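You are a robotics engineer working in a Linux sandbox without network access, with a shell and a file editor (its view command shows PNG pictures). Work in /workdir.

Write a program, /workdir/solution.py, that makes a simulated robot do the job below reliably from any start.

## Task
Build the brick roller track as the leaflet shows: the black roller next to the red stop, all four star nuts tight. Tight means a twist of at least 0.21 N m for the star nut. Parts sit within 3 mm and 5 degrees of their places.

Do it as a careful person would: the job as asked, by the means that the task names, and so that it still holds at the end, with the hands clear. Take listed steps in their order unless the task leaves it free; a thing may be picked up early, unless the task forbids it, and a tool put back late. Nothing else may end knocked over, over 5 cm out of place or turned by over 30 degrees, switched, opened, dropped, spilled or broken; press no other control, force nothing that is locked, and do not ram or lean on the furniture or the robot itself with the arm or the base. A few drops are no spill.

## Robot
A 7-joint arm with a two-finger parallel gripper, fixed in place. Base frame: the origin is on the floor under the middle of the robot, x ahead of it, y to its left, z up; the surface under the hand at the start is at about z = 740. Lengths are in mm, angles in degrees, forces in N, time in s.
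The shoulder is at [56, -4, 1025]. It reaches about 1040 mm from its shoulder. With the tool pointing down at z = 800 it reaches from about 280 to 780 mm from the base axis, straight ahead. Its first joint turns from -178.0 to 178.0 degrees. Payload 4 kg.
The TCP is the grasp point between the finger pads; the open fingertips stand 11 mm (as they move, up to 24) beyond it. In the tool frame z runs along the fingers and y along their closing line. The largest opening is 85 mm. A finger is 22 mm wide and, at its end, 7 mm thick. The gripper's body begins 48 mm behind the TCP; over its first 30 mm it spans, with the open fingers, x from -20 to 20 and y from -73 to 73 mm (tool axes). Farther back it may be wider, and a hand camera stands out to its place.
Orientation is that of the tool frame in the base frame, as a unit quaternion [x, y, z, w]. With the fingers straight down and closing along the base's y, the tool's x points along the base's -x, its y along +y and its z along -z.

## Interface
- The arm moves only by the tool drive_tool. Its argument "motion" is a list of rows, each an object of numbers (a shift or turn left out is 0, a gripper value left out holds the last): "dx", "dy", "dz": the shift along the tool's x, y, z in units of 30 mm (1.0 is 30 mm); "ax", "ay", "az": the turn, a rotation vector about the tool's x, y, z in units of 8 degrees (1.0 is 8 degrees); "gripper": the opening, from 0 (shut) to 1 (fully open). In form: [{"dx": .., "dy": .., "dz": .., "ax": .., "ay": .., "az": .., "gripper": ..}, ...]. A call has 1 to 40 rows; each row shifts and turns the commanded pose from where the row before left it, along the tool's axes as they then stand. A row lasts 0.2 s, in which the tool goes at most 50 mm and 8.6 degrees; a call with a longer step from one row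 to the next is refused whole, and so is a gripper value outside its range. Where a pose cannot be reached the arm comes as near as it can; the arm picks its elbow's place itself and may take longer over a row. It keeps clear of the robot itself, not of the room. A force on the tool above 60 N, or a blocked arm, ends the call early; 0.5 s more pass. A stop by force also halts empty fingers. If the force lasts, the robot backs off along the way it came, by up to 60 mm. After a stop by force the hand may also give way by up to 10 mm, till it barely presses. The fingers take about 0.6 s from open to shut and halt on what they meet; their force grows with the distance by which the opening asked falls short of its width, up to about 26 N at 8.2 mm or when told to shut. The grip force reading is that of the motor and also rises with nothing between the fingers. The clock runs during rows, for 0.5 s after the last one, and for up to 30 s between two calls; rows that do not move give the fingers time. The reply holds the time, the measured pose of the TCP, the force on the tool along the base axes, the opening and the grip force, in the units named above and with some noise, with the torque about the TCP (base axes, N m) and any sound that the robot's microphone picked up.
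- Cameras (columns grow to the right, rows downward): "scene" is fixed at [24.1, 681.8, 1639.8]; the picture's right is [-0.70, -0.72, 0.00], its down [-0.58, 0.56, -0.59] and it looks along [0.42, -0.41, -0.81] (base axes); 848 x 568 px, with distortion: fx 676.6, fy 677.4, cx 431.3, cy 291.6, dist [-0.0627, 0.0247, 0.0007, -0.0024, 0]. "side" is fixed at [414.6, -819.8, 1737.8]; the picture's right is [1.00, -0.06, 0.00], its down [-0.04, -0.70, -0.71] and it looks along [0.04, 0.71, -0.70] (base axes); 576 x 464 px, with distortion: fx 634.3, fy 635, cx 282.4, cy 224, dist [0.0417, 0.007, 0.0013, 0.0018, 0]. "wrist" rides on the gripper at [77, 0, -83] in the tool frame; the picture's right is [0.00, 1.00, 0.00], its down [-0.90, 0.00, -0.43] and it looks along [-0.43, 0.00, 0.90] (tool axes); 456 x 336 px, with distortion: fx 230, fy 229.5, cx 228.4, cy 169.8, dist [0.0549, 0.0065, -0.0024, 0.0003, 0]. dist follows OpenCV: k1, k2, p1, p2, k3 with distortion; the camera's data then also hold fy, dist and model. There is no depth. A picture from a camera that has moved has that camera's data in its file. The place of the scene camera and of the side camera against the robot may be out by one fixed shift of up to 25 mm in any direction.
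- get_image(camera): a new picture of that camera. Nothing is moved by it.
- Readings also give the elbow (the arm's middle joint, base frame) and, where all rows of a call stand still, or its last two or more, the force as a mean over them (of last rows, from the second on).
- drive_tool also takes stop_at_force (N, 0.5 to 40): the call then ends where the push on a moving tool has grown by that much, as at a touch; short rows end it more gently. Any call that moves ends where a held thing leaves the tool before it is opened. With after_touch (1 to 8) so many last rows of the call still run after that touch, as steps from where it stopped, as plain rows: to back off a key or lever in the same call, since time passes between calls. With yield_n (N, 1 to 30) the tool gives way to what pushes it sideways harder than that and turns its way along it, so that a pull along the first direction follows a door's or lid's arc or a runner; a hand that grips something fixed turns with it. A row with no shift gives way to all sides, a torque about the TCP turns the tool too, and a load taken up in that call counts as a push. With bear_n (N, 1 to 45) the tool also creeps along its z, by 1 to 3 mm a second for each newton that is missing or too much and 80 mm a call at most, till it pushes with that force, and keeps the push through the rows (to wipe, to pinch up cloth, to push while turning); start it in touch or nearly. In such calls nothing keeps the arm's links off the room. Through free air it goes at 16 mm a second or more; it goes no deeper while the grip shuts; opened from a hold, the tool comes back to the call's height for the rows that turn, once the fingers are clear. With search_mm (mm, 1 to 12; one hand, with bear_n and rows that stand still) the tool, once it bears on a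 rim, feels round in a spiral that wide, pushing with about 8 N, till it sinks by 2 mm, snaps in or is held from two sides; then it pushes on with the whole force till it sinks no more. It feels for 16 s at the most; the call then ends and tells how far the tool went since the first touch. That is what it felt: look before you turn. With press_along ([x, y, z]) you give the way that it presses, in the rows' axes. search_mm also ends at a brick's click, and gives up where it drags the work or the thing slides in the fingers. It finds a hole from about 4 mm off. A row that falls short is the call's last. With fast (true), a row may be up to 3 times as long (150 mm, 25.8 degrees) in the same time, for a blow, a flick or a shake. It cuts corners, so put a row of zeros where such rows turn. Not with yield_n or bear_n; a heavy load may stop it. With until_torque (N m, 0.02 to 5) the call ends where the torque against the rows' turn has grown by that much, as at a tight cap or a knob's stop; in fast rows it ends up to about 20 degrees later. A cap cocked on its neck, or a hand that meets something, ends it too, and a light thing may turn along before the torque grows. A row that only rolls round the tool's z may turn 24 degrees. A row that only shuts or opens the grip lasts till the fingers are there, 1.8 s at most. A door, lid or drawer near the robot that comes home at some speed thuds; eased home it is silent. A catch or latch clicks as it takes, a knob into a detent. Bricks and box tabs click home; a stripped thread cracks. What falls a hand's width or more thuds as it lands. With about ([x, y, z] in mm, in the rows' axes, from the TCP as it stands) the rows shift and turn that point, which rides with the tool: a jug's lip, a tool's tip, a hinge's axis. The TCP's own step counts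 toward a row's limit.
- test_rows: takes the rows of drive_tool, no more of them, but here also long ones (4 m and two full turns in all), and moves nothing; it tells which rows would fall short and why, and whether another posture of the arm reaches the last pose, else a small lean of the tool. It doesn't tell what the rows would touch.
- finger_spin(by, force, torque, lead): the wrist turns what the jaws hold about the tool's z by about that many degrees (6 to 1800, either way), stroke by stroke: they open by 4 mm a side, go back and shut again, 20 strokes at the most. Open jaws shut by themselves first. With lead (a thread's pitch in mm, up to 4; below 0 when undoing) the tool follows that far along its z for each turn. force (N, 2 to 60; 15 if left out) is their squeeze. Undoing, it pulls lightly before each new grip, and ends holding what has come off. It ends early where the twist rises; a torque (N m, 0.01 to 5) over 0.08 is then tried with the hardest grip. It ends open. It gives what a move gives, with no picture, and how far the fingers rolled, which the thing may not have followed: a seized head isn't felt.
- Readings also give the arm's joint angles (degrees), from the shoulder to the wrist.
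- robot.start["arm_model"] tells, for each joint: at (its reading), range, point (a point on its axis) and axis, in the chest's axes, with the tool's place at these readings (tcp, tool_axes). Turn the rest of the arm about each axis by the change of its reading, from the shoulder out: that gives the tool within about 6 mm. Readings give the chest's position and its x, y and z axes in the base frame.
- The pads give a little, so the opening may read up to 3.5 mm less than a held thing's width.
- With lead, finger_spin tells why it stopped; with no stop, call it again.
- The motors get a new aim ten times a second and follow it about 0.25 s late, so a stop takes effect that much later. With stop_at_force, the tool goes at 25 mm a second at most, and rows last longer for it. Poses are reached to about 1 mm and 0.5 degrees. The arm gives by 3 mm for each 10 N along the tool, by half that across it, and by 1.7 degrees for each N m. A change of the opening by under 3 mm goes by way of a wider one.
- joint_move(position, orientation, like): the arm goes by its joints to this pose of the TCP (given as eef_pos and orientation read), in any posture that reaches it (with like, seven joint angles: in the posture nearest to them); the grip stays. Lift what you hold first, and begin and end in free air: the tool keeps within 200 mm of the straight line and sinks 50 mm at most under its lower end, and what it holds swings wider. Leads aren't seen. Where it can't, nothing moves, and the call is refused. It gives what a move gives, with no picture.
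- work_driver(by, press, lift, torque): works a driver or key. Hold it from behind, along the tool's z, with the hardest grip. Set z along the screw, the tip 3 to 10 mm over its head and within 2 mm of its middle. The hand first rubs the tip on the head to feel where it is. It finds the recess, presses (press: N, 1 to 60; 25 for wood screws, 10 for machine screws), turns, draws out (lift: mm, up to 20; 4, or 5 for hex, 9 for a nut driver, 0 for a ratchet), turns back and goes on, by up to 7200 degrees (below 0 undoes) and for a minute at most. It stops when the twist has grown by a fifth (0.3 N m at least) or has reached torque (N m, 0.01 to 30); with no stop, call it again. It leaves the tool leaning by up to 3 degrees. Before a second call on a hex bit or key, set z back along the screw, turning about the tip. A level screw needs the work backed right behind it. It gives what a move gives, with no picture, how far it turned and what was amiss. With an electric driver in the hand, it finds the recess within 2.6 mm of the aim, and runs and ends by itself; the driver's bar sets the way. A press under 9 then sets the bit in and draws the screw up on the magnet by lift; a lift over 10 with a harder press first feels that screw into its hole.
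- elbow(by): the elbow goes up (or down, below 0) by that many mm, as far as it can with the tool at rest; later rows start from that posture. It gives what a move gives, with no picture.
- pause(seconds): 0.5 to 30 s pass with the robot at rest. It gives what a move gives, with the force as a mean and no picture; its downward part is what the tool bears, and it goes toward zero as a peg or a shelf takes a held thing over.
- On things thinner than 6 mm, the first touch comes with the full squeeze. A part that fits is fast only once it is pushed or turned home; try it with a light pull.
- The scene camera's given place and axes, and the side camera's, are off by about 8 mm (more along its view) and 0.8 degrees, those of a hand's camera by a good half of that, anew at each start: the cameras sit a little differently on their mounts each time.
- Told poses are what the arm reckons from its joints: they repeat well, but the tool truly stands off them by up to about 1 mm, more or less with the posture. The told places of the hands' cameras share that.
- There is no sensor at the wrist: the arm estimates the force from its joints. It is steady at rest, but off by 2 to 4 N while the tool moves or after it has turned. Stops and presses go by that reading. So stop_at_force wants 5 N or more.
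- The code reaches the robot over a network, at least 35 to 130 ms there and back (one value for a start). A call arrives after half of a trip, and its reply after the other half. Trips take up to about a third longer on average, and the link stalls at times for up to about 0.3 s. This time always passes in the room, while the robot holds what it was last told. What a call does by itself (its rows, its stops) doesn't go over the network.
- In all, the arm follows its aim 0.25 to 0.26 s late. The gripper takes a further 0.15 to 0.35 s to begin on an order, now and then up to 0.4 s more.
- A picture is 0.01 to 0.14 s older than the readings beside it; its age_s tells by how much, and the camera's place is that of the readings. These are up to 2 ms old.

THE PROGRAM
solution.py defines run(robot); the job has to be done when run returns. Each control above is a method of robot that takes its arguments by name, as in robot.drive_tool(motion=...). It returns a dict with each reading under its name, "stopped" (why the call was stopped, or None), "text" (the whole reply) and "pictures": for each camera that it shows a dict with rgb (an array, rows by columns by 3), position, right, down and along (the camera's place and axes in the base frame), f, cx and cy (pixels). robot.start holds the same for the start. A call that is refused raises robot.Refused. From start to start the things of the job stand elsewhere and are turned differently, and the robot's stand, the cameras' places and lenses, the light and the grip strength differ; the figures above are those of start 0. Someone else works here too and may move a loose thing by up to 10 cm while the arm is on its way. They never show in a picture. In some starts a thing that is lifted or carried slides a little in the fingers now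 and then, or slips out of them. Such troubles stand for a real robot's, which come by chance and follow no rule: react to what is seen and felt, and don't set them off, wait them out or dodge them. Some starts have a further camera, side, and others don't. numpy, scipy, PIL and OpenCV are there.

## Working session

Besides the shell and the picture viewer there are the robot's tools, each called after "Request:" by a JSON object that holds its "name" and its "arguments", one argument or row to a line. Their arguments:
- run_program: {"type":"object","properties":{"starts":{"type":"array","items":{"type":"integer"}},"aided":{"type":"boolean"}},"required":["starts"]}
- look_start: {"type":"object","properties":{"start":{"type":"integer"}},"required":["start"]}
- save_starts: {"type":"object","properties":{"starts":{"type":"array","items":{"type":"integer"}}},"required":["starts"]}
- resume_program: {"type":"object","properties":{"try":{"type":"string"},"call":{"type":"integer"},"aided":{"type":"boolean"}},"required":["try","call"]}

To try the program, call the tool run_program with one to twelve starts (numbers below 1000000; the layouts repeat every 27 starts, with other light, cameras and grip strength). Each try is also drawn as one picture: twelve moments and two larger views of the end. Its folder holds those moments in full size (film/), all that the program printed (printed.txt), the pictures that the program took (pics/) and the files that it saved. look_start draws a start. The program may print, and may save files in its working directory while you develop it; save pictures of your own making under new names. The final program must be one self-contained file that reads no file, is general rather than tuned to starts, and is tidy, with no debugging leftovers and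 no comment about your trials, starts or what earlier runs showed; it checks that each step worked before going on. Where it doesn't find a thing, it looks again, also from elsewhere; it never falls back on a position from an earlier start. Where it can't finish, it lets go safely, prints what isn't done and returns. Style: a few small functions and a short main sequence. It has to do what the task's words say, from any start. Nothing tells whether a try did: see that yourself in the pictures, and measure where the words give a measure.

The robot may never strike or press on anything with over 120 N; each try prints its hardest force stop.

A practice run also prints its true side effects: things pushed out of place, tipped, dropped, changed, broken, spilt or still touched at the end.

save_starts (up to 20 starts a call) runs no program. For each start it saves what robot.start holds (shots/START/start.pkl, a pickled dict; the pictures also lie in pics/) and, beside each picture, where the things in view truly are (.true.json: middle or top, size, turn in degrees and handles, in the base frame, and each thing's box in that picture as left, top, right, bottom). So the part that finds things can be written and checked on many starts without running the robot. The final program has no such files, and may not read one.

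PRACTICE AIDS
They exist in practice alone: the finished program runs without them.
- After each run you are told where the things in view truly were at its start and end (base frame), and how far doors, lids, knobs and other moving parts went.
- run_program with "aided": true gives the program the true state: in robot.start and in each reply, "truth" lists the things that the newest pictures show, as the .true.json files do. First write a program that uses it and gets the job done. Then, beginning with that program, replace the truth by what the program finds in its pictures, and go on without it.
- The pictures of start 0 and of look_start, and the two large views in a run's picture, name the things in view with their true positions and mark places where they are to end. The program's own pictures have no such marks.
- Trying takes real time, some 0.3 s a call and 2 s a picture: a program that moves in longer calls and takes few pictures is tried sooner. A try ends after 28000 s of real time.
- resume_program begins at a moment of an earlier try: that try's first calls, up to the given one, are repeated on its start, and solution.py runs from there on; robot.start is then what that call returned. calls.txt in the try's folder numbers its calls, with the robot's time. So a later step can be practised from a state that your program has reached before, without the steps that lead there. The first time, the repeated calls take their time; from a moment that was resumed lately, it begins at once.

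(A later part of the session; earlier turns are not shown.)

```bash
cd /workdir/src; cat p5_work.py
```

```text
# ------------------------------------------------------------------ looking round

LOOK = 85  # height of the close look over a grasp
SURVEY = [(420, 10, angle) for angle in (-25, 3, 31, 59)] + [(600, 38, angle) for angle in (62, 44, 20, -2, -24)]


def survey(arm, solids, attempt):
    """Pictures of the whole table from above all that stands on it; each attempt takes them from elsewhere."""
    views, aside = [], (0, 11, -11)[attempt % 3]
    unwind(arm, solids)
    for radius, tilt, angle in SURVEY:
        pose = hand_at((*(SHOULDER[:2] + polar(radius, angle + aside)), 1080), angle + aside - 180, tilt)
        arm.follow(path(arm.aim, pose, long_way=True), OPEN, rest=2)
        views.append(arm.look())
    return views


def look_from(arm, bench, poses):
    """Pictures from those of the poses that the hand can get to."""
    views = []
    for pose in poses:
        if in_reach(pose, 2) and hand_clearance(pose, OPEN, bench.obstacles()) > 8:
            travel(arm, bench, pose, OPEN)
            views.append(arm.look())
    return views


def round_the_bed(arm, bench):
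    stands = (((30, -40, 200), 0, 30), ((60, -70, 170), 0, 40), ((0, -110, 220), -90, 25),
              ((0, -80, 210), -90, 5), ((-30, -50, 200), -180, 30))
    return look_from(arm, bench, [bench.bed.pose @ hand_at(*stand) for stand in stands])


def round_a_plate(arm, bench):
    """Close pictures of the nearer side plate, with the hand turned to four sides."""
    spots = [apply(thing.pose, (x, 0, 55)) for thing in bench.loose if thing.kind is PLATE for x in (-78, 0, 78)]
    at = min(spots, key=lambda point: abs(norm(point - SHOULDER) - 580), default=apply(bench.bed.pose, (0, 0, 130)))
    return look_from(arm, bench, [hand_at(at, bearing(at) - yaw) for yaw in (45, 135, 225, 315)])


def round_a_thing(arm, bench, thing):
    """Close pictures of the thing from several sides."""
    at = thing.pose[:3, 3] + UP * (35 + thing.kind.size[0] / 3)
    stands = ((110, 5), (135, 45), (180, 55), (180, 25), (225, 45), (250, 5))
    return look_from(arm, bench, [hand_at(at, bearing(at) - yaw, tilt) @ frame((0, 0, -50)) for yaw, tilt in stands])


def nearest(views, thing, count=4):
    """The views that show the thing best."""
    points = corners(thing.solids[0])[None]
    return sorted(views, key=lambda v: -sample(v.clear, v.pixels(points)).mean() / apart(v.pose, thing.pose))[:count]


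def open_table(bench):
    """Which cells of the map are on the table and not behind the leaflet."""
    points = np.dstack([GRID, np.full(GRID.shape[:2], TABLE)])
    leaflet = bench.room[0]
    behind = Solid(leaflet.pose @ frame((200, 0, 0)), leaflet.half + (200, 0, 100), 0)
    return (distance(bench.top, points - 20 * UP) < 0) & (distance(behind, points) > 0)


def is_new(bench, thing):
    return clearance(bench.parts(), thing.pose[None, :3, 3]) > 3


def rests(bench, thing, leeway):
    """Whether a new thing could lie there: on something, and not in the table."""
    points = apply(thing.pose, thing.kind.points)
    return (is_new(bench, thing) and on_the_table(bench, thing.pose[None, :3, 3], 12) and points[:, 2].min() > TABLE - leeway
            and clearance(bench.obstacles(), points) < leeway and clearance(bench.parts(), points) > -leeway)


def missing(bench):
    return [kind for kind in KINDS for _ in range(kind.count - sum(t.kind is kind for t in bench.loose + bench.seated))]


def brightness(views, thing):
    points = apply(thing.pose, [[(x, y, 14) for x in range(-40, 41, 10)] for y in (-6, 0, 6)])
    return np.mean(np.concatenate([sample(v.colour("light"), v.pixels(points))[sample(v.clear, v.pixels(points)) > 0.9]
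                                   for v in views]))


def mark_black(views, bench):
    """Once all rollers are found and none is known to be the black one, it is the darkest."""
    if ROLLER not in missing(bench) and not any(thing.black for thing in bench.loose + bench.seated):
        rollers = [thing for thing in bench.loose if thing.kind is ROLLER]
        min(rollers, key=lambda roller: brightness(views, roller)).black = True


def take_stock(views, bench):
    """Finds the parts that stand upright on the table or in the rack."""
    for kind in KINDS:
        for score, thing in candidates(views, kind, open_table(bench), lift=3 * (kind is ROLLER)):
            if score < 0.4 or kind not in missing(bench):
                break
            if is_new(bench, thing) and (fit_nut if kind is NUT else fit)(nearest(views, thing), thing) > 0.5:
                bench.loose.append(thing)
    mark_black(views, bench)


def sightings(views, bench, kind):
    """What may be a lost part of this kind, the likeliest first: in any lie, on the table or on other parts."""
    ups = kind.ups[:2] if kind in (PLATE, STOP) else [UP]
    shades = {KEEPER: ["white"], ROLLER: ["white", "black"], NUT: ["black"]}.get(kind, [kind.colour])
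    spots = (thing for (colour, lift), up in product([(kind.colour, 0), *product(shades, (20, 45, 80))], ups)
             for _, thing in islice(candidates(views, kind, open_table(bench), up, lift, colour), kind.count + 3))
    found = []
    for thing in chain(spots, (Thing(kind, bench.bed.pose @ seat) for seat in SEATS[kind])):
        thing.astray = True
        if is_new(bench, thing):
            agreement = fit_lie(nearest(views, thing), thing, bench.parts())
            if agreement > 0.4 and rests(bench, thing, 6):
                found.append((agreement, thing))
    tried = []
    for _, thing in sorted(found, key=lambda entry: -entry[0]):
        if is_new(bench, thing) and all(apart(thing.pose, pose) > 20 for pose in tried):
            tried.append(thing.pose)
            yield thing


def examine(arm, bench, thing):
    """Finds from close by how a loose thing lies, and forgets it if it is not there."""
    views = round_a_thing(arm, bench, thing)
    bench.loose.remove(thing)
    thing.astray = True
    if views and fit_lie(views, thing, bench.parts()) > 0.5 and rests(bench, thing, 4):
        bench.loose.append(thing)


def find_parts(arm, bench, views):
    """Keeps the loose parts that still lie where they did, and searches for the others."""
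    for thing in list(bench.loose):
        seen = replace(thing)
        if fit(nearest(views, seen), seen, others=bench.parts(thing)) < 0.45 or apart(seen.pose, thing.pose) > 4:
            bench.loose.remove(thing)
    for kind in dict.fromkeys(missing(bench)):
        for thing in islice(sightings(views, bench, kind), 3 + missing(bench).count(kind)):
            bench.loose.append(thing)
            examine(arm, bench, thing)
            if kind not in missing(bench):
                break
    mark_black(views, bench)


def find_bed(views):
    """The bed as the survey shows it, with its pins to the right."""
    for _, bed in candidates(views, BED):
        if bed.pose[1, 0] > 0:
            bed.pose = bed.pose @ frame(turn=(0, 0, 180))
        fit(views, bed, reaches=(8, 6, 4))
        return bed
    raise Trouble("the track bed was not found")


def move_track(bench, pose):
    shift(bench.track, pose @ inv(bench.bed.pose))


def locate_bed(arm, bench, views=()):
    """Measures the bed from several sides, and takes along what sits on it."""
    bed = Thing(BED, bench.bed.pose)
    views = [*views, *round_the_bed(arm, bench)]
    if fit(views, bed, LEVEL, (8, 6, 4, 3, 2, 2, 2), bench.parts(bench.bed)) < 0.6:
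        raise Trouble("the track bed is not where it was seen")
    move_track(bench, bed.pose)
    return views


def look_again(arm, bench):
    views = survey(arm, bench.obstacles(), bench.setbacks - 1)
    if fit(views, Thing(BED, bench.bed.pose), reaches=(8, 6, 4, 2), others=bench.parts(bench.bed)) < 0.4:
        move_track(bench, find_bed(views).pose)
    find_parts(arm, bench, locate_bed(arm, bench, views))


def explore(arm, attempt):
    """Finds the bed, the room and the parts, and corrects the camera's seat on them."""
    views = survey(arm, (), attempt)
    arm.camera.learn_wood(views)
    bed = find_bed(views)
    bench = Bench(bed, *find_room(views, bed))
    views += round_the_bed(arm, bench)
    calibrate(views, [bed])
    bench.top, bench.room = find_room(views, bed)
    take_stock(views, bench)
    if missing(bench):
        views += survey(arm, bench.obstacles(), attempt + 1)
        take_stock(views, bench)
    rollers = [thing.pose[:2, 3] for thing in bench.loose if thing.kind is ROLLER]
    if not rollers:
        raise Trouble("the rollers were not found")
    x, y = np.median(rollers, 0)
    bench.rack = [box((x, y, TABLE), (128, 260, 6))] + [box((x + side, y, TABLE + 10), (8, 260, 20)) for side in (60, -60)]
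    views += round_a_plate(arm, bench)
    calibrate(views, [bed] + [thing for thing in bench.loose if thing.kind is not ROLLER])
    return bench


# ------------------------------------------------------------------ taking and placing

def look_closely(arm, bench, thing, reaches, leeway):
    """Corrects where the thing lies from one picture; trouble if it is not about there, lengthwise too."""
    view, seen, others = arm.look(), replace(thing), bench.parts(thing)
    agreement = fit([view], seen, reaches=reaches, others=others)
    edges = edges_found(view, seen, edges_in_sight(view, seen, others), 2)
    at_the_ends = np.abs(apply(inv(seen.pose), edges[:, :3])[:, 0]) > thing.kind.size[0] / 2 - 25
    crosswise = edges[at_the_ends & (np.abs(unit(edges[:, 3:6]) @ seen.pose[:3, 0]) > 0.5), 6]
    jump = norm(apply(seen.pose, thing.kind.ends) - apply(thing.pose, thing.kind.ends), axis=1).max()
    overshot = len(crosswise) > 5 and np.mean(np.abs(crosswise) < 1.2) < 0.15 and not on_end(thing)
    if agreement < 0.45 or jump > leeway or overshot:
        raise Trouble(f"the {thing.kind.name} is not where it was seen")
    thing.pose = seen.pose


def reach_for(arm, bench, thing, grasp):
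    """Brings the open fingers round the thing."""
    hand, opening = hand_for(thing, grasp)
    travel(arm, bench, raised(hand, LOOK), opening, [hand])
    look_closely(arm, bench, thing, (10, 6, 4, 3, 2), 12)
    arm.correct(raised(hand_for(thing, grasp)[0], 30))
    look_closely(arm, bench, thing, (6, 4, 3, 2), 3.5)
    if not arm.correct(hand_for(thing, grasp)[0], 15, stop_at_force=12):
        raise Trouble(f"the fingers met something over the {thing.kind.name}")
    look_closely(arm, bench, thing, (4, 3, 2), 3.5)


def pick(arm, bench, thing, grasp):
    """Takes the thing into the hand."""
    reach_for(arm, bench, thing, grasp)
    arm.grip(0)
    if arm.width < 10 if grasp.rough else abs(arm.width - grasp.width + 1) > 3:
        raise Trouble(f"the {thing.kind.name} is not between the fingers")
    arm.load, arm.hold = thing, inv(grasp.hand)
    if not grasp.swing:
        arm.hold[[0, 2], 3] = (inv(arm.pose) @ thing.pose)[[0, 2], 3]
    arm.rise(40, 15, rest=2)
    see_hold(arm)


def see_hold(arm):
    """Looks whether the load has slid or swung between the pads, and returns the picture."""
    view, kind, pads = arm.look(), arm.load.kind, frame((0, 0, fingertip(arm.width) - 10))
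    if kind is not ROLLER:
        kept, seen = Thing(kind, arm.pose @ arm.hold), Thing(kind, arm.pose @ arm.hold)
        as_kept = fit([view], kept, (0.3, 0.5, 0.5, 0, 0.3, 0.3), (4, 2, 2), pivot=arm.pose @ pads)
        if fit([view], seen, (1, 0.5, 3, 0, 2, 0.3), (10, 6, 4, 2, 2), pivot=arm.pose @ pads) > max(0.4, as_kept + 0.15):
            change = twist(inv(arm.pose @ pads) @ seen.pose @ inv(arm.hold) @ pads) * (1, 0, 1, 0, 1, 0)
            arm.hold = pads @ frame(change[:3], change[3:]) @ inv(pads) @ arm.hold
    arm.load.pose = arm.pose @ arm.hold
    return view


def load_offsets(arm, goal):
    """How far the two ends of the load are from where they would be at the goal."""
    return apply(arm.pose @ arm.hold, arm.load.kind.ends) - apply(goal, arm.load.kind.ends)


def entry_height(kind, seat):
    """How far over its seat a part is just clear of the studs, pins or slots that take it."""
    if kind is STOP:
        return 20
    if kind is ROLLER:
        return 14
    return STUD_TOP - seat[2, 3] + kind.size[2] / 2


def check_track(view, bench):
    """Trouble if the picture shows neither the bed nor a plate where it is thought to be."""
    offsets = [edges_found(view, part, edges_in_sight(view, part, bench.parts(part)), 3)[:, 6]
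               for part in bench.track if part.kind in (BED, PLATE)]
    if max((np.mean(np.abs(found) < 2.5) for found in offsets if len(found) > 30), default=1) < 0.2:
        raise Trouble("the track bed is not where it was seen")


def line_up(arm, goal):
    """Brings the load to the goal."""
    see_hold(arm)
    for _ in range(5):
        if norm(load_offsets(arm, goal) * (1, 1, 0.4), axis=1).max() < 0.7:
            break
        arm.correct(goal @ inv(arm.hold))


def enter(arm, bench, seat):
    """Lowers the load a little way onto its studs or pins or into its slots, till both ends have gone in.

    Where it stands on them instead, it is lifted and tried a little to the side.
    Returns by how much the touch showed it to hang lower in the fingers than was seen.
    """
    entry, goal, slid = entry_height(arm.load.kind, seat), bench.bed.pose @ seat, 0
    for x, y in ((0, 0), (1.8, 0), (-1.8, 0), (0, 1.8), (0, -1.8), *polar(2.8, np.arange(45, 360, 90)), (0, 0)):
        line_up(arm, raised(goal @ frame((x, y, 0)), entry + slid + 5))
        above = arm.aim
        arm.rise(-5 - min(8, entry + 1), 4, rest=2, stop_at_force=12)
        check_track(see_hold(arm), bench)
        early = load_offsets(arm, goal)[:, 2] - entry
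        if early.max() - slid < -min(4, entry / 2):
            return slid
        arm.go(raised(above, max(0, early.min() - slid)), 4, rest=2)
        slid = np.clip(early.min(), slid, 12)
    raise Trouble(f"the {arm.load.kind.name} does not go onto its seat")


def press_home(arm, bench, seat):
    """Lowers the load till it rests, and checks that this is on its seat; if not, it is left on its studs."""
    goal, kind = bench.bed.pose @ seat, arm.load.kind
    for _ in range(3):
        arm.rise(-load_offsets(arm, goal)[:, 2].mean() - 3, 15, rest=2, stop_at_force=15)
        if norm(load_offsets(arm, goal).mean(0)) < 5:
            return
        arm.go(arm.pose, rest=2)
        see_hold(arm)
    let_go(arm, entry_height(kind, seat) + 20)
    raise Trouble(f"the {kind.name} does not go down")


def draw_bed_forward(arm, bench):
    """Slides the bed by the plate in the hand away from the leaflet, as far as the rack and the parts allow."""
    around = bench.rack + solids_of(thing for thing in bench.loose if thing is not arm.load)
    points = skin(bench.bed.solids[:1], 5)
    way = next((d for d in range(30) if clearance(around, points - (d + 1, 0, 0)) < 4), 30)
    start = arm.pose[:3, 3]
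    for _ in range(3):
        left = way - (start - arm.pose[:3, 3])[0]
        if left > 1.5 and norm(arm.reading["wrist_force"]) < 30:
            arm.go(frame((-left, 0, 0)) @ arm.aim, 4, rest=2)
    shift(bench.track, frame((arm.pose[:3, 3] - start) * (1, 1, 0)))


def let_go(arm, lift):
    """Opens the fingers a little and lifts the hand as far as it goes."""
    arm.go(arm.pose)
    arm.grip(arm.width + 8)
    arm.load = None
    with suppress(Trouble):
        arm.rise(lift, rest=2)


def set_down(arm, bench, place):
    """Puts the load on the table."""
    thing = arm.load
    travel(arm, bench, raised(place, 25) @ inv(arm.hold), onward=[place @ inv(arm.hold)])
    see_hold(arm)
    arm.correct(raised(place, 10) @ inv(arm.hold), 15)
    arm.rise(-12, 4, rest=2, stop_at_force=10)
    thing.pose = frame(load_offsets(arm, place).mean(0) * (1, 1, 0)) @ place
    let_go(arm, headroom(thing.kind, place))


def shift_to(arm, bench, thing, grasp, place):
    pick(arm, bench, thing, grasp)
    set_down(arm, bench, place)
    if grasp.rough or np.abs(place[2, :3]).max() < 0.999:
        examine(arm, bench, thing)


def tip_over(arm, bench, thing, grasp, end):
    """Tips a bar onto its broad side, with one pad that pushes its upper edge aside and up."""
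    way = (end - thing.pose)[:3, 3]
    reach_for(arm, bench, thing, grasp)
    arm.go(frame(way) @ arm.aim, 3, rest=2, stop_at_force=12)
    arm.rise(40, 15, rest=2)
    shift([thing], frame(way * (0.5, 0.5, 0)))
    examine(arm, bench, thing)


def drag(arm, bench, thing, hand, way):
    """Sets the shut fingertips on the thing and draws it along the table."""
    travel(arm, bench, raised(hand, 25), 0, [hand, frame(way) @ hand])
    arm.rise(-32, 4, rest=2, stop_at_force=8)
    pressed = raised(arm.pose, -4)
    arm.aim = arm.pose
    arm.follow([pressed, *path(pressed, frame(way) @ pressed, 5)], rest=3, stop_at_force=35)
    shift([thing], frame((arm.pose - pressed)[:3, 3] * (1, 1, 0) / (2 if can_roll(thing) else 1)))
    arm.go(arm.pose, rest=2)
    arm.rise(40, 10, rest=2)
    examine(arm, bench, thing)


def rearrange(arm, bench, thing):
    """Moves the thing to where it is easier to take, or else clears a neighbour out of the way."""
    if found := way_to_tip(bench, thing):
        return tip_over(arm, bench, thing, *found)
    if found := better_place(bench, thing):
        return shift_to(arm, bench, thing, *found)
    ways = ways_out(bench, thing)
    if found := way_to_drag(bench, thing, (way for way in ways if is_handy(
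            bench, thing, frame(way) @ thing.pose, grasps(thing, thing.pose[2, :3], (10, 45))[::5]))):
        return drag(arm, bench, thing, *found)
    points = apply(thing.pose, thing.kind.points)
    gaps = {other: distance(other.solids[0], points).min() for other in bench.loose
            if other is not thing and other.kind is not ROLLER and other not in bench.cleared}
    for other in sorted(gaps, key=gaps.get):
        if found := gaps[other] < 120 and better_place(bench, other):
            bench.cleared.append(other)
            return shift_to(arm, bench, other, *found)
    if found := way_to_drag(bench, thing, ways):
        return drag(arm, bench, thing, *found)
    raise Trouble(f"the {thing.kind.name} cannot be taken where it lies")


def fetch(arm, bench, kind, black, seat):
    """Takes up a part so that it can go onto the seat, and returns the seat as it will sit on it."""
    bench.cleared = []
    for _ in range(10):
        things = sorted((t for t in bench.loose if t.kind is kind and t.black == black),
                        key=lambda t: apart(t.pose, bench.bed.pose @ seat))
        if not things:
            raise Trouble(f"no {kind.name} was found")
        things = [thing for thing in things if thing.astray] or things
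        for thing in things:
            found = plan(bench, thing, upright_grasps(thing), alike(kind, bench.bed.pose @ seat),
                         entry_height(kind, seat) + 12)
            if found:
                pick(arm, bench, thing, found[0])
                return inv(bench.bed.pose) @ found[1]
        rearrange(arm, bench, things[0])
    raise Trouble(f"the {kind.name} cannot be brought to its seat")


def count_seated(bench, thing, seat):
    thing.pose = bench.bed.pose @ seat
    bench.loose.remove(thing)
    bench.seated.append(thing)


def mount(arm, bench, kind, seat, black=False):
    """Puts a part of this kind onto the seat, unless one has dropped onto it."""
    for thing in bench.loose:
        if thing.kind is kind and thing.black == black and apart(thing.pose, bench.bed.pose @ seat) < 3.5:
            return count_seated(bench, thing, seat)
    seat = fetch(arm, bench, kind, black, seat)
    lift, hand = entry_height(kind, seat) + 12, bench.bed.pose @ seat @ inv(arm.hold)
    travel(arm, bench, raised(hand, lift), onward=[hand])
    press_home(arm, bench, raised(seat, enter(arm, bench, seat)))
    if not bench.seated:
        draw_bed_forward(arm, bench)
    count_seated(bench, arm.load, seat)
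    let_go(arm, max(lift, 60))
```

```bash
cd /workdir/src; cat p6_nuts.py p7_main.py; cat ../dev/harness.py ../dev/practice.py ../dev/wrapper.py ../dev/show.py
```

```text
# ------------------------------------------------------------------ the star nuts

PITCH = 1.25
STROKE = 90  # a lobe and a half, so that a picture tells whether the nut turned along
THREAD = 7  # how far over its seat a nut rests on the thread's start


def stroke_poses(bench, nut, at):
    """The hand's poses from the start to the end of a stroke round a nut that stands there."""
    others = bench.obstacles(nut)
    for tilt, aside in product(range(10, 51, 5), (0, 15, -15)):
        hand = grasps(nut, UP, [tilt])[0].hand
        first = bearing(at) + aside + STROKE / 2 - np.degrees(np.arctan2(hand[1, 0], hand[0, 0]))
        poses = [frame(at, (0, 0, first - angle)) @ hand for angle in np.linspace(0, STROKE, 13)]
        if all(hand_fits(pose, NUT.size[1] + PLAY, others, 40, 2) for pose in poses[::3]):
            return poses
    raise Trouble("the hand cannot turn a nut on its stud")


def stroke(arm, poses, height):
    """Turns the nut on from this height over its seat, with the hardest grip, and swings back open."""
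    heights = np.maximum(height - np.linspace(0, PITCH * STROKE / 360, len(poses)), 0)
    turn = [raised(pose, h) for pose, h in zip(poses, heights)]
    arm.aim = arm.pose
    arm.follow([turn[0], 0, *turn[1:]])
    if abs(arm.width - NUT.size[1]) > 4:
        raise Trouble("the star nut is not between the fingers")
    arm.follow([NUT.size[1] + PLAY, *turn[-2::-1]])
    return heights[-1]


def see_nut(arm, bench, nut, poses):
    """Measures the nut from above the end and the start of a stroke."""
    views = []
    for turn in (poses[::-1], poses):
        travel(arm, bench, raised(turn[0], 40), NUT.size[1] + PLAY, turn)
        views.append(arm.look())
    if fit_nut(views, nut, (3, 3, 4, 0, 0, 10)) < 0.3:
        raise Trouble("the star nut is not on its stud")


def tighten(arm, bench, seat):
    """Turns the nut over this seat till the fingers slip round it, and checks that it is down on the rail."""
    seat = bench.bed.pose @ seat
    nut = min((part for part in bench.seated if part.kind is NUT), key=lambda part: apart(part.pose, seat))
    see_nut(arm, bench, nut, stroke_poses(bench, nut, seat[:3, 3]))
    height, turn = np.clip(nut.pose[2, 3] - seat[2, 3], 0, THREAD), np.nan
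    nut.pose[2, 3] = seat[2, 3]
    poses = stroke_poses(bench, nut, nut.pose[:3, 3])
    if not arm.correct(raised(poses[0], height), 15, stop_at_force=12):
        raise Trouble("the fingers met something over the star nut")
    for _ in range(45):
        height = stroke(arm, poses, height)
        if height < PITCH / 2 and fit_nut([arm.look()], nut, (1, 1, 0, 0, 0, 10)) > 0.25:
            before, turn = turn, twist(nut.pose)[5]
            if abs((turn - before + 30) % 60 - 30) < 10:
                break
    else:
        raise Trouble("the star nut does not come tight")
    see_nut(arm, bench, nut, poses)
    if nut.pose[2, 3] - seat[2, 3] > 3:
        raise Trouble("the star nut sticks before it is down")

# ------------------------------------------------------------------ the job

TRIES = 10


def steps():
    """The leaflet's steps, each as its name, its function and what that takes."""
    for kind, seats in SEATS.items():
        for number, seat in enumerate(seats, 1):
            name = f"{kind.name} {number}"
            yield name, mount, kind, seat, kind is ROLLER and number == 1
            if kind is NUT:
                yield f"tightening {name}", tighten, raised(seat, -THREAD)
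            if kind is NUT or kind is PLATE and number == 1:
                yield f"measuring the bed after {name}", locate_bed


def free_hand(arm, bench):
    """Puts down what the hand holds and lifts the hand off the work."""
    if arm.load and arm.width > 5:
        thing, others = arm.load, bench.obstacles(arm.load)
        arm.rise(30, 10, rest=2, stop_at_force=20)
        up = nearest_axis((arm.pose @ arm.hold)[2, :3])
        for drop, place in product((0, 8, 25), free_places(bench, thing, [up])):
            if hand_fits(raised(place, drop) @ inv(arm.hold), arm.width + 8, others, 30, 1):
                return set_down(arm, bench, raised(place, drop))
    elif arm.load:
        bench.loose.remove(arm.load)
    let_go(arm, max([60] + [headroom(thing.kind, thing.pose) for thing in bench.loose if apart(thing.pose, arm.pose) < 99]))


def persist(arm, bench, step, *arguments):
    """Does the step; after trouble it frees the hand, looks at everything anew and tries again."""
    for bench.setbacks in range(TRIES):
        try:
            if bench.setbacks:
                free_hand(arm, bench)
            if bench.setbacks or missing(bench) and not bench.seated:
                look_again(arm, bench)
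            return step(arm, bench, *arguments)
        except Trouble as trouble:
            print("Trouble:", trouble)
    with suppress(Trouble):
        free_hand(arm, bench)
    raise Trouble("too many tries")


def first_look(arm):
    for attempt in range(3):
        try:
            return explore(arm, attempt)
        except Trouble as trouble:
            print("Trouble:", trouble)
    raise Trouble("the work was not found")


def run(robot):
    arm, todo = Arm(robot), list(steps())
    try:
        bench = first_look(arm)
        while todo:
            persist(arm, bench, *todo[0][1:])
            todo.pop(0)
    except Trouble as trouble:
        print(f"Stopped ({trouble}). Not done:", ", ".join(step[0] for step in todo))
    else:
        with suppress(Trouble):
            unwind(arm, bench.obstacles())
        print("The track is built.")
import sys,pickle,traceback,time,functools
import numpy as np, cv2
import prog
from prog import *
np.set_printoptions(precision=2,suppress=True,linewidth=250)
LOG=open('log.txt','w'); REC=[]; S={}
def log(*a): print(*a,file=LOG,flush=True)
def things(r):
    t=r.get('truth'); return (t['things'] if isinstance(t,dict) else t) if t else []
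def yaw(p): return np.degrees(np.arctan2(p[1,0],p[0,0]))
class Spy:
    def __init__(s,robot): s.r=robot; s.start=robot.start; s.Refused=robot.Refused; s.n=0; s.last=robot.start; s.npic=0
    def __getattr__(s,name):
        f=getattr(s.r,name)
        def g(**kw):
            s.n+=1
            try: r=f(**kw)
            except s.Refused as e: log('  #%d %s REFUSED %s'%(s.n,name,e)); raise
            if name=='get_image':
                s.npic+=1; S['truth']=things(r)
                REC.append(dict(n=s.n,pic=r['pictures'][kw['camera']],width=s.last['width'],hand=tool_pose(s.last),truth=S['truth'],step=S.get('step')))
            elif name=='test_rows':
                if 'would fall short' in r: log('  #%d test'%s.n,r['would fall short'][-150:][:110])
            elif 'eef_pos' in r:
                s.last=r
                log('  #%d %s t%.0f %s F%s T%s w%.1f j%s %s %s'%(s.n,len(kw.get('motion',[])) or name,r['time'],r['eef_pos'],r['wrist_force'],r['ft_torque'],r['width'],np.round(r['joint angles']).astype(int).tolist(),{k:v for k,v in kw.items() if k not in('motion','position','orientation','like')} or '',(r['stopped'] or '')[:160]))
            return r
        return g
def wrap(name,before=None,after=None):
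    if not hasattr(prog,name): return
    f=getattr(prog,name)
    @functools.wraps(f)
    def g(*a,**k):
        t=time.process_time(); ctx=before(*a,**k) if before else None
        try: r=f(*a,**k)
        except Trouble as e:
            log('TROUBLE in',name,e); raise
        if after: after(r,ctx,time.process_time()-t,*a,**k)
        return r
    setattr(prog,name,g)
def fit_after(r,p0,dt,views,thing,*a,**k):
    if len(views)>1 and thing.kind is not BED or S.get('mute'): return
    ax=k.get('pivot',frame(p0[:3,3]))
    d=twist(inv(ax)@thing.pose@inv(p0)@ax)
    names={'side plate':'slotted side plate','roller':'steel roller'}
    tr=[t for t in S.get('truth',[]) if t['name'] in(names.get(thing.kind.name,thing.kind.name),'brake roller' if thing.kind is ROLLER else '')]
    e=min([thing.pose[:3,3]-t['centre']+(0,0,47*(thing.kind is BED)) for t in tr],key=norm,default=np.zeros(0))
    log('    fit',thing.kind.name.split()[-1],'hand' if 'pivot' in k else '','q%.2f'%r,'d',d.round(1),'at',thing.pose[:3,3].round(1),'%.1f'%yaw(thing.pose),'err',e.round(1))
    if REC: REC[-1].setdefault('fits',[]).append((thing.kind.name,thing.pose.copy(),p0,r))
wrap('fit',lambda views,thing,*a,**k:thing.pose.copy(),fit_after)
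def plan_after(r,c,dt,bench,thing,*a,**k):
    if r:
        h=thing.pose@r[0].hand; g=r[1]@r[0].hand
        log('  plan %.1fs'%dt,thing.kind.name,thing.pose[:3,3],'cost %.0f tilt %.0f/%.0f swing %d head %.0f/%.0f'%(r[0].cost,np.degrees(np.arcsin(h[2,0])),np.degrees(np.arcsin(g[2,0])),r[0].swing,heading(h),heading(g)),'hold',inv(r[0].hand)[:3,3])
    else: log('  plan %.1fs NONE'%dt,thing.kind.name,thing.pose[:3,3])
wrap('plan',None,plan_after)
def mount_before(arm,bench,step,*a,**k):
    S['k']=S.get('k',-1)+1; name=list(prog.steps())[S['k']][0]
    S['step']=name; S['bench']=bench; S['arm']=arm
    S.setdefault('states',{})[S['spy'].n]=pickle.dumps((arm.camera,bench.bed.pose,bench.top,bench.room+bench.rack,[(t.kind.name,t.pose,t.black) for t in bench.loose],[(t.kind.name,t.pose,t.black) for t in bench.seated]))
    S.setdefault('ks',{})[S['spy'].n]=S['k']
    log('STEP',S['spy'].n,name)
wrap('persist',mount_before)
def stock_after(r,c,dt,views,bench,*a,**k):
    log('STOCK %.1fs'%dt,[(t.kind.name[-4:],*t.pose[:3,3].round().astype(int).tolist(),round(yaw(t.pose)))+(('B',) if t.black else ()) for t in bench.loose])
wrap('take_stock',None,stock_after)
wrap('find_parts',None,lambda r,c,dt,arm,bench,views:stock_after(r,c,dt,views,bench))
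def err(thing):
    tr=[t for r in REC[-6:] for t in r['truth'] if t['name'].endswith(thing.kind.name)]
    return min([thing.pose[:3,3]-t['centre'] for t in tr],key=norm,default=np.zeros(0)).round(1)
def lie_before(views,thing,others): S['mute']=1; return thing.pose.copy()
def lie_after(r,p0,dt,views,thing,others):
    S['mute']=0; thing.q=r
    if S.get('hush'): return
    log('    lie %.1fs'%dt,thing.kind.name,len(views),'q%.2f'%r,'from',p0[:3,3].round(),'at',thing.pose[:3,3].round(1),'up',thing.pose[2,:3].round(2),'yaw %.0f'%yaw(thing.pose),'err',err(thing))
    if REC and len(views)!=4: REC[-1].setdefault('fits',[]).append((thing.kind.name,thing.pose.copy(),p0,r))
wrap('fit_lie',lie_before,lie_after)
def off_after(r,c,dt,arm,bench,seat,*a): log('    off',load_offsets(arm,bench.bed.pose@seat).round(1).tolist(),'defl',(arm.pose[:3,3]-arm.aim[:3,3]).round(1))
for n in('enter','press_home'): wrap(n,None,off_after)
def cal_after(r,m0,dt,views,th): log('CAL %.1fs'%dt,len(views),len(th),twist(inv(m0)@views[0].camera.mount).round(2),th[0].pose[:2,3].round(1))
wrap('calibrate',lambda v,t:v[0].camera.mount.copy(),cal_after)
wrap('unwind',lambda *a:log('UNWIND'))
wrap('line_up',lambda *a:log('    lineup'))
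for n in('pick','travel','look_closely','tighten','fetch','set_down','free_hand','rearrange','press_home','look_again'): wrap(n)
def nut_before(*a): S['mute']=1
def nut_after(r,c,dt,views,nut,*a):
    S['mute']=0
    if nut.pose[2,3]>800: log('    nut q%.2f'%r,len(views),nut.pose[:3,3].round(1),'%.0f'%(yaw(nut.pose)%60))
wrap('fit_nut',nut_before,nut_after)
KN={k.name:k for k in KINDS+(BED,)}
def mkbench(bp,top,room):
    if len(room)==5: room=[room[1],room[0],box((room[0].pose[0,3]-75,0,1500),(50,3000,880))]+room[2:]
    b=Bench(Thing(BED,bp),top,room[:3]); b.rack=room[3:]; return b
def restore(arm,run,n):
    st=pickle.load(open(f'/workdir/runs/{run}/rec.pkl','rb'))['states'][n]
    arm.camera,bp,top,room,loose,seated=pickle.loads(st)
    S['arm']=arm
    b=mkbench(bp,top,room); b.loose=[Thing(KN[n],p,k) for n,p,k in loose]; b.seated=[Thing(KN[n],p,k) for n,p,k in seated]
    return b
def main(robot,f=None):
    spy=S['spy']=Spy(robot); t=time.process_time()
    try: (f or prog.run)(spy)
    except Exception:
        log(traceback.format_exc()); print(S.get('step'),traceback.format_exc()[-500:])
    finally:
        pickle.dump(dict(rec=REC,states=S.get('states'),ks=S.get('ks'),searches=S.get('searches'),camera=S['arm'].camera if 'arm' in S else None),open('rec.pkl','wb'))
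        print('cpu %.0f'%(time.process_time()-t))
globals().update({k:v for k,v in vars(prog).items() if callable(v) and not k.startswith('_')})
def resumed(robot,run,n):
    """arm and bench at the step that began at call n of the run; the arm is where the resumed call left it"""
    now=robot.start; robot.start=pickle.load(open('/workdir/shots/%s/start.pkl'%run.split('start')[1],'rb'))
    arm=Arm(robot); arm.reading=robot.last=now if 'eef_pos' in now else robot.pause(seconds=0.5); arm.aim=arm.pose
    S['k']=pickle.load(open(f'/workdir/runs/{run}/rec.pkl','rb'))['ks'][n]-1
    return arm,restore(arm,run,n)
def practise(seed,chance,kinds=None,skip_nuts=True,along=0.7,start=0):
    """dev only: let go of parts on their way, to practise finding and righting them"""
    rng=np.random.default_rng(seed); follow=Arm.follow; trav=prog.travel; done=set()
    def travel(arm,bench,goal,opening=None,onward=()):
        if not arm.load or S['step'] in done: return trav(arm,bench,goal,opening,onward)
        done.add(S['step'])
        if rng.random()>chance.get(arm.load.kind.name.split()[-1],0): return trav(arm,bench,goal,opening,onward)
        def cut(self,moves,opening=None,rest=0,**o):
            if len(moves)<4 or not rest: return follow(self,moves,opening,rest,**o)
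            Arm.follow=follow
            k=int(len(moves)*(rng.uniform(start,1) if rng.random()<along else 0.15*rng.random()))
            if k: follow(self,moves[:k])
            log('DROP',S['step'],k,len(moves),self.pose[:3,3].round())
            follow(self,moves[max(0,k-1):k+3],self.width+10); self.grip(0)
            raise Trouble('practice drop')
        Arm.follow=cut
        try: return trav(arm,bench,goal,opening,onward)
        finally: Arm.follow=follow
    prog.travel=travel
    if skip_nuts:
        st=list(prog.steps()); st=[s for s in st if 'tight' not in s[0] and 'after star' not in s[0]]; prog.steps=lambda:st
    per=prog.persist
    def persist(arm,bench,step,*a):
        try: return per(arm,bench,step,*a)
        except Trouble:
            print('FAILED',S['step'])
            if a and a[0] in(PLATE,KEEPER,RAIL) : raise
    prog.persist=persist
def quiet():
    prog.print=lambda *a: None if a[0]=='Trouble:' else print(str(a)[:60])
for n in('drag','shift_to'): wrap(n,lambda arm,b,t,x,y,n=n:log(n.upper(),t.kind.name,t.pose[:3,3].round(),'up',t.pose[2,:3].round(2),'->',y.round() if y.ndim==1 else (y[:3,3].round(),y[2,:3].round(2))))
wrap('tip_over',lambda arm,b,t,g,e:log('TIP',t.kind.name,t.pose[:3,3].round()))
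def snap(b): return pickle.dumps((None,b.bed.pose,b.top,b.room+b.rack,[(t.kind.name,t.pose,t.black) for t in b.loose],[(t.kind.name,t.pose,t.black) for t in b.seated]))
_sight=prog.sightings
def sightings(views,bench,kind):
    ids={id(v.picture) for v in views}; t=time.process_time(); m=S.get('hush'); S['hush']=1
    S.setdefault('searches',[]).append(dict(n=S['spy'].n,kind=kind.name,bench=snap(bench),views=[r['n'] for r in REC if id(r['pic']) in ids]))
    for thing in _sight(views,bench,kind):
        S['hush']=0; log('  SIGHT %.0fs'%(time.process_time()-t),kind.name,'q%.2f'%getattr(thing,'q',0),thing.pose[:3,3].round(),thing.pose[2,:3].round(2)); yield thing
    S['hush']=0; log('  SIGHT none more',kind.name)
prog.sightings=sightings
import sys; sys.path.insert(0,'/workdir/dev')
import harness, zlib
def run(robot):
    harness.quiet(); harness.prog.TRIES=4
    harness.practise(zlib.crc32(robot.start['pictures']['wrist']['rgb'].tobytes())+1,dict(plate=.0,stop=.0,roller=.5,bar=.5,spacer=.3,rail=.4,nut=.4),along=1,start=.35)
    harness.main(robot)
import sys; sys.path.insert(0,'/workdir/dev')
import harness
def run(robot): harness.main(robot)
"""show.py RUN n1 n2 ... : montage of the pictures of these calls with the fits drawn; prints truth"""
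from data import *
from mont import mont
import sys,glob
KN={k.name:k for k in KINDS+(BED,)}
def rec(run):
    d=glob.glob(f'/workdir/runs/{run}')[0]; return pickle.load(open(d+'/rec.pkl','rb'))
def view(D,n):
    r=[r for r in D['rec'] if r['n']>=n][0]; return r,View(D['camera'],r['pic'],r['hand'],min(85,r['width']))
def mkbench(bp,top,room):
    if len(room)==5: room=[room[1],room[0],box((room[0].pose[0,3]-75,0,1500),(50,3000,880))]+room[2:]
    b=Bench(Thing(BED,bp),top,room[:3]); b.rack=room[3:]; return b
def state(D,n):
    n=max(k for k in D['states'] if k<=n); cam,bp,top,room,loose,seated=pickle.loads(D['states'][n])
    b=mkbench(bp,top,room); b.loose=[Thing(KN[a],p,k) for a,p,k in loose]; b.seated=[Thing(KN[a],p,k) for a,p,k in seated]
    return b
def views(D,a,b): return [View(D['camera'],r['pic'],r['hand'],min(85,r['width'])) for r in D['rec'] if a<=r['n']<=b]
if __name__=='__main__':
    D=rec(sys.argv[1]); ims=[]; ns=[int(a) for a in sys.argv[2:] if a.isdigit()]
    for n in ns:
        r,v=view(D,n); ims.append(draw(v,[Thing(KN[f[0]],f[1]) for f in r.get('fits',[]) if 'raw' not in sys.argv]))
        if 'truth' in sys.argv:
            for t in r['truth']: print(n,t['name'],t['centre'],t['yaw'],t['tilt'],t['foot_top_z'])
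    mont(ims,'/workdir/dev/a.png',2 if len(ims)<5 else 3,700 if len(ims)<5 else 520,ns)
```

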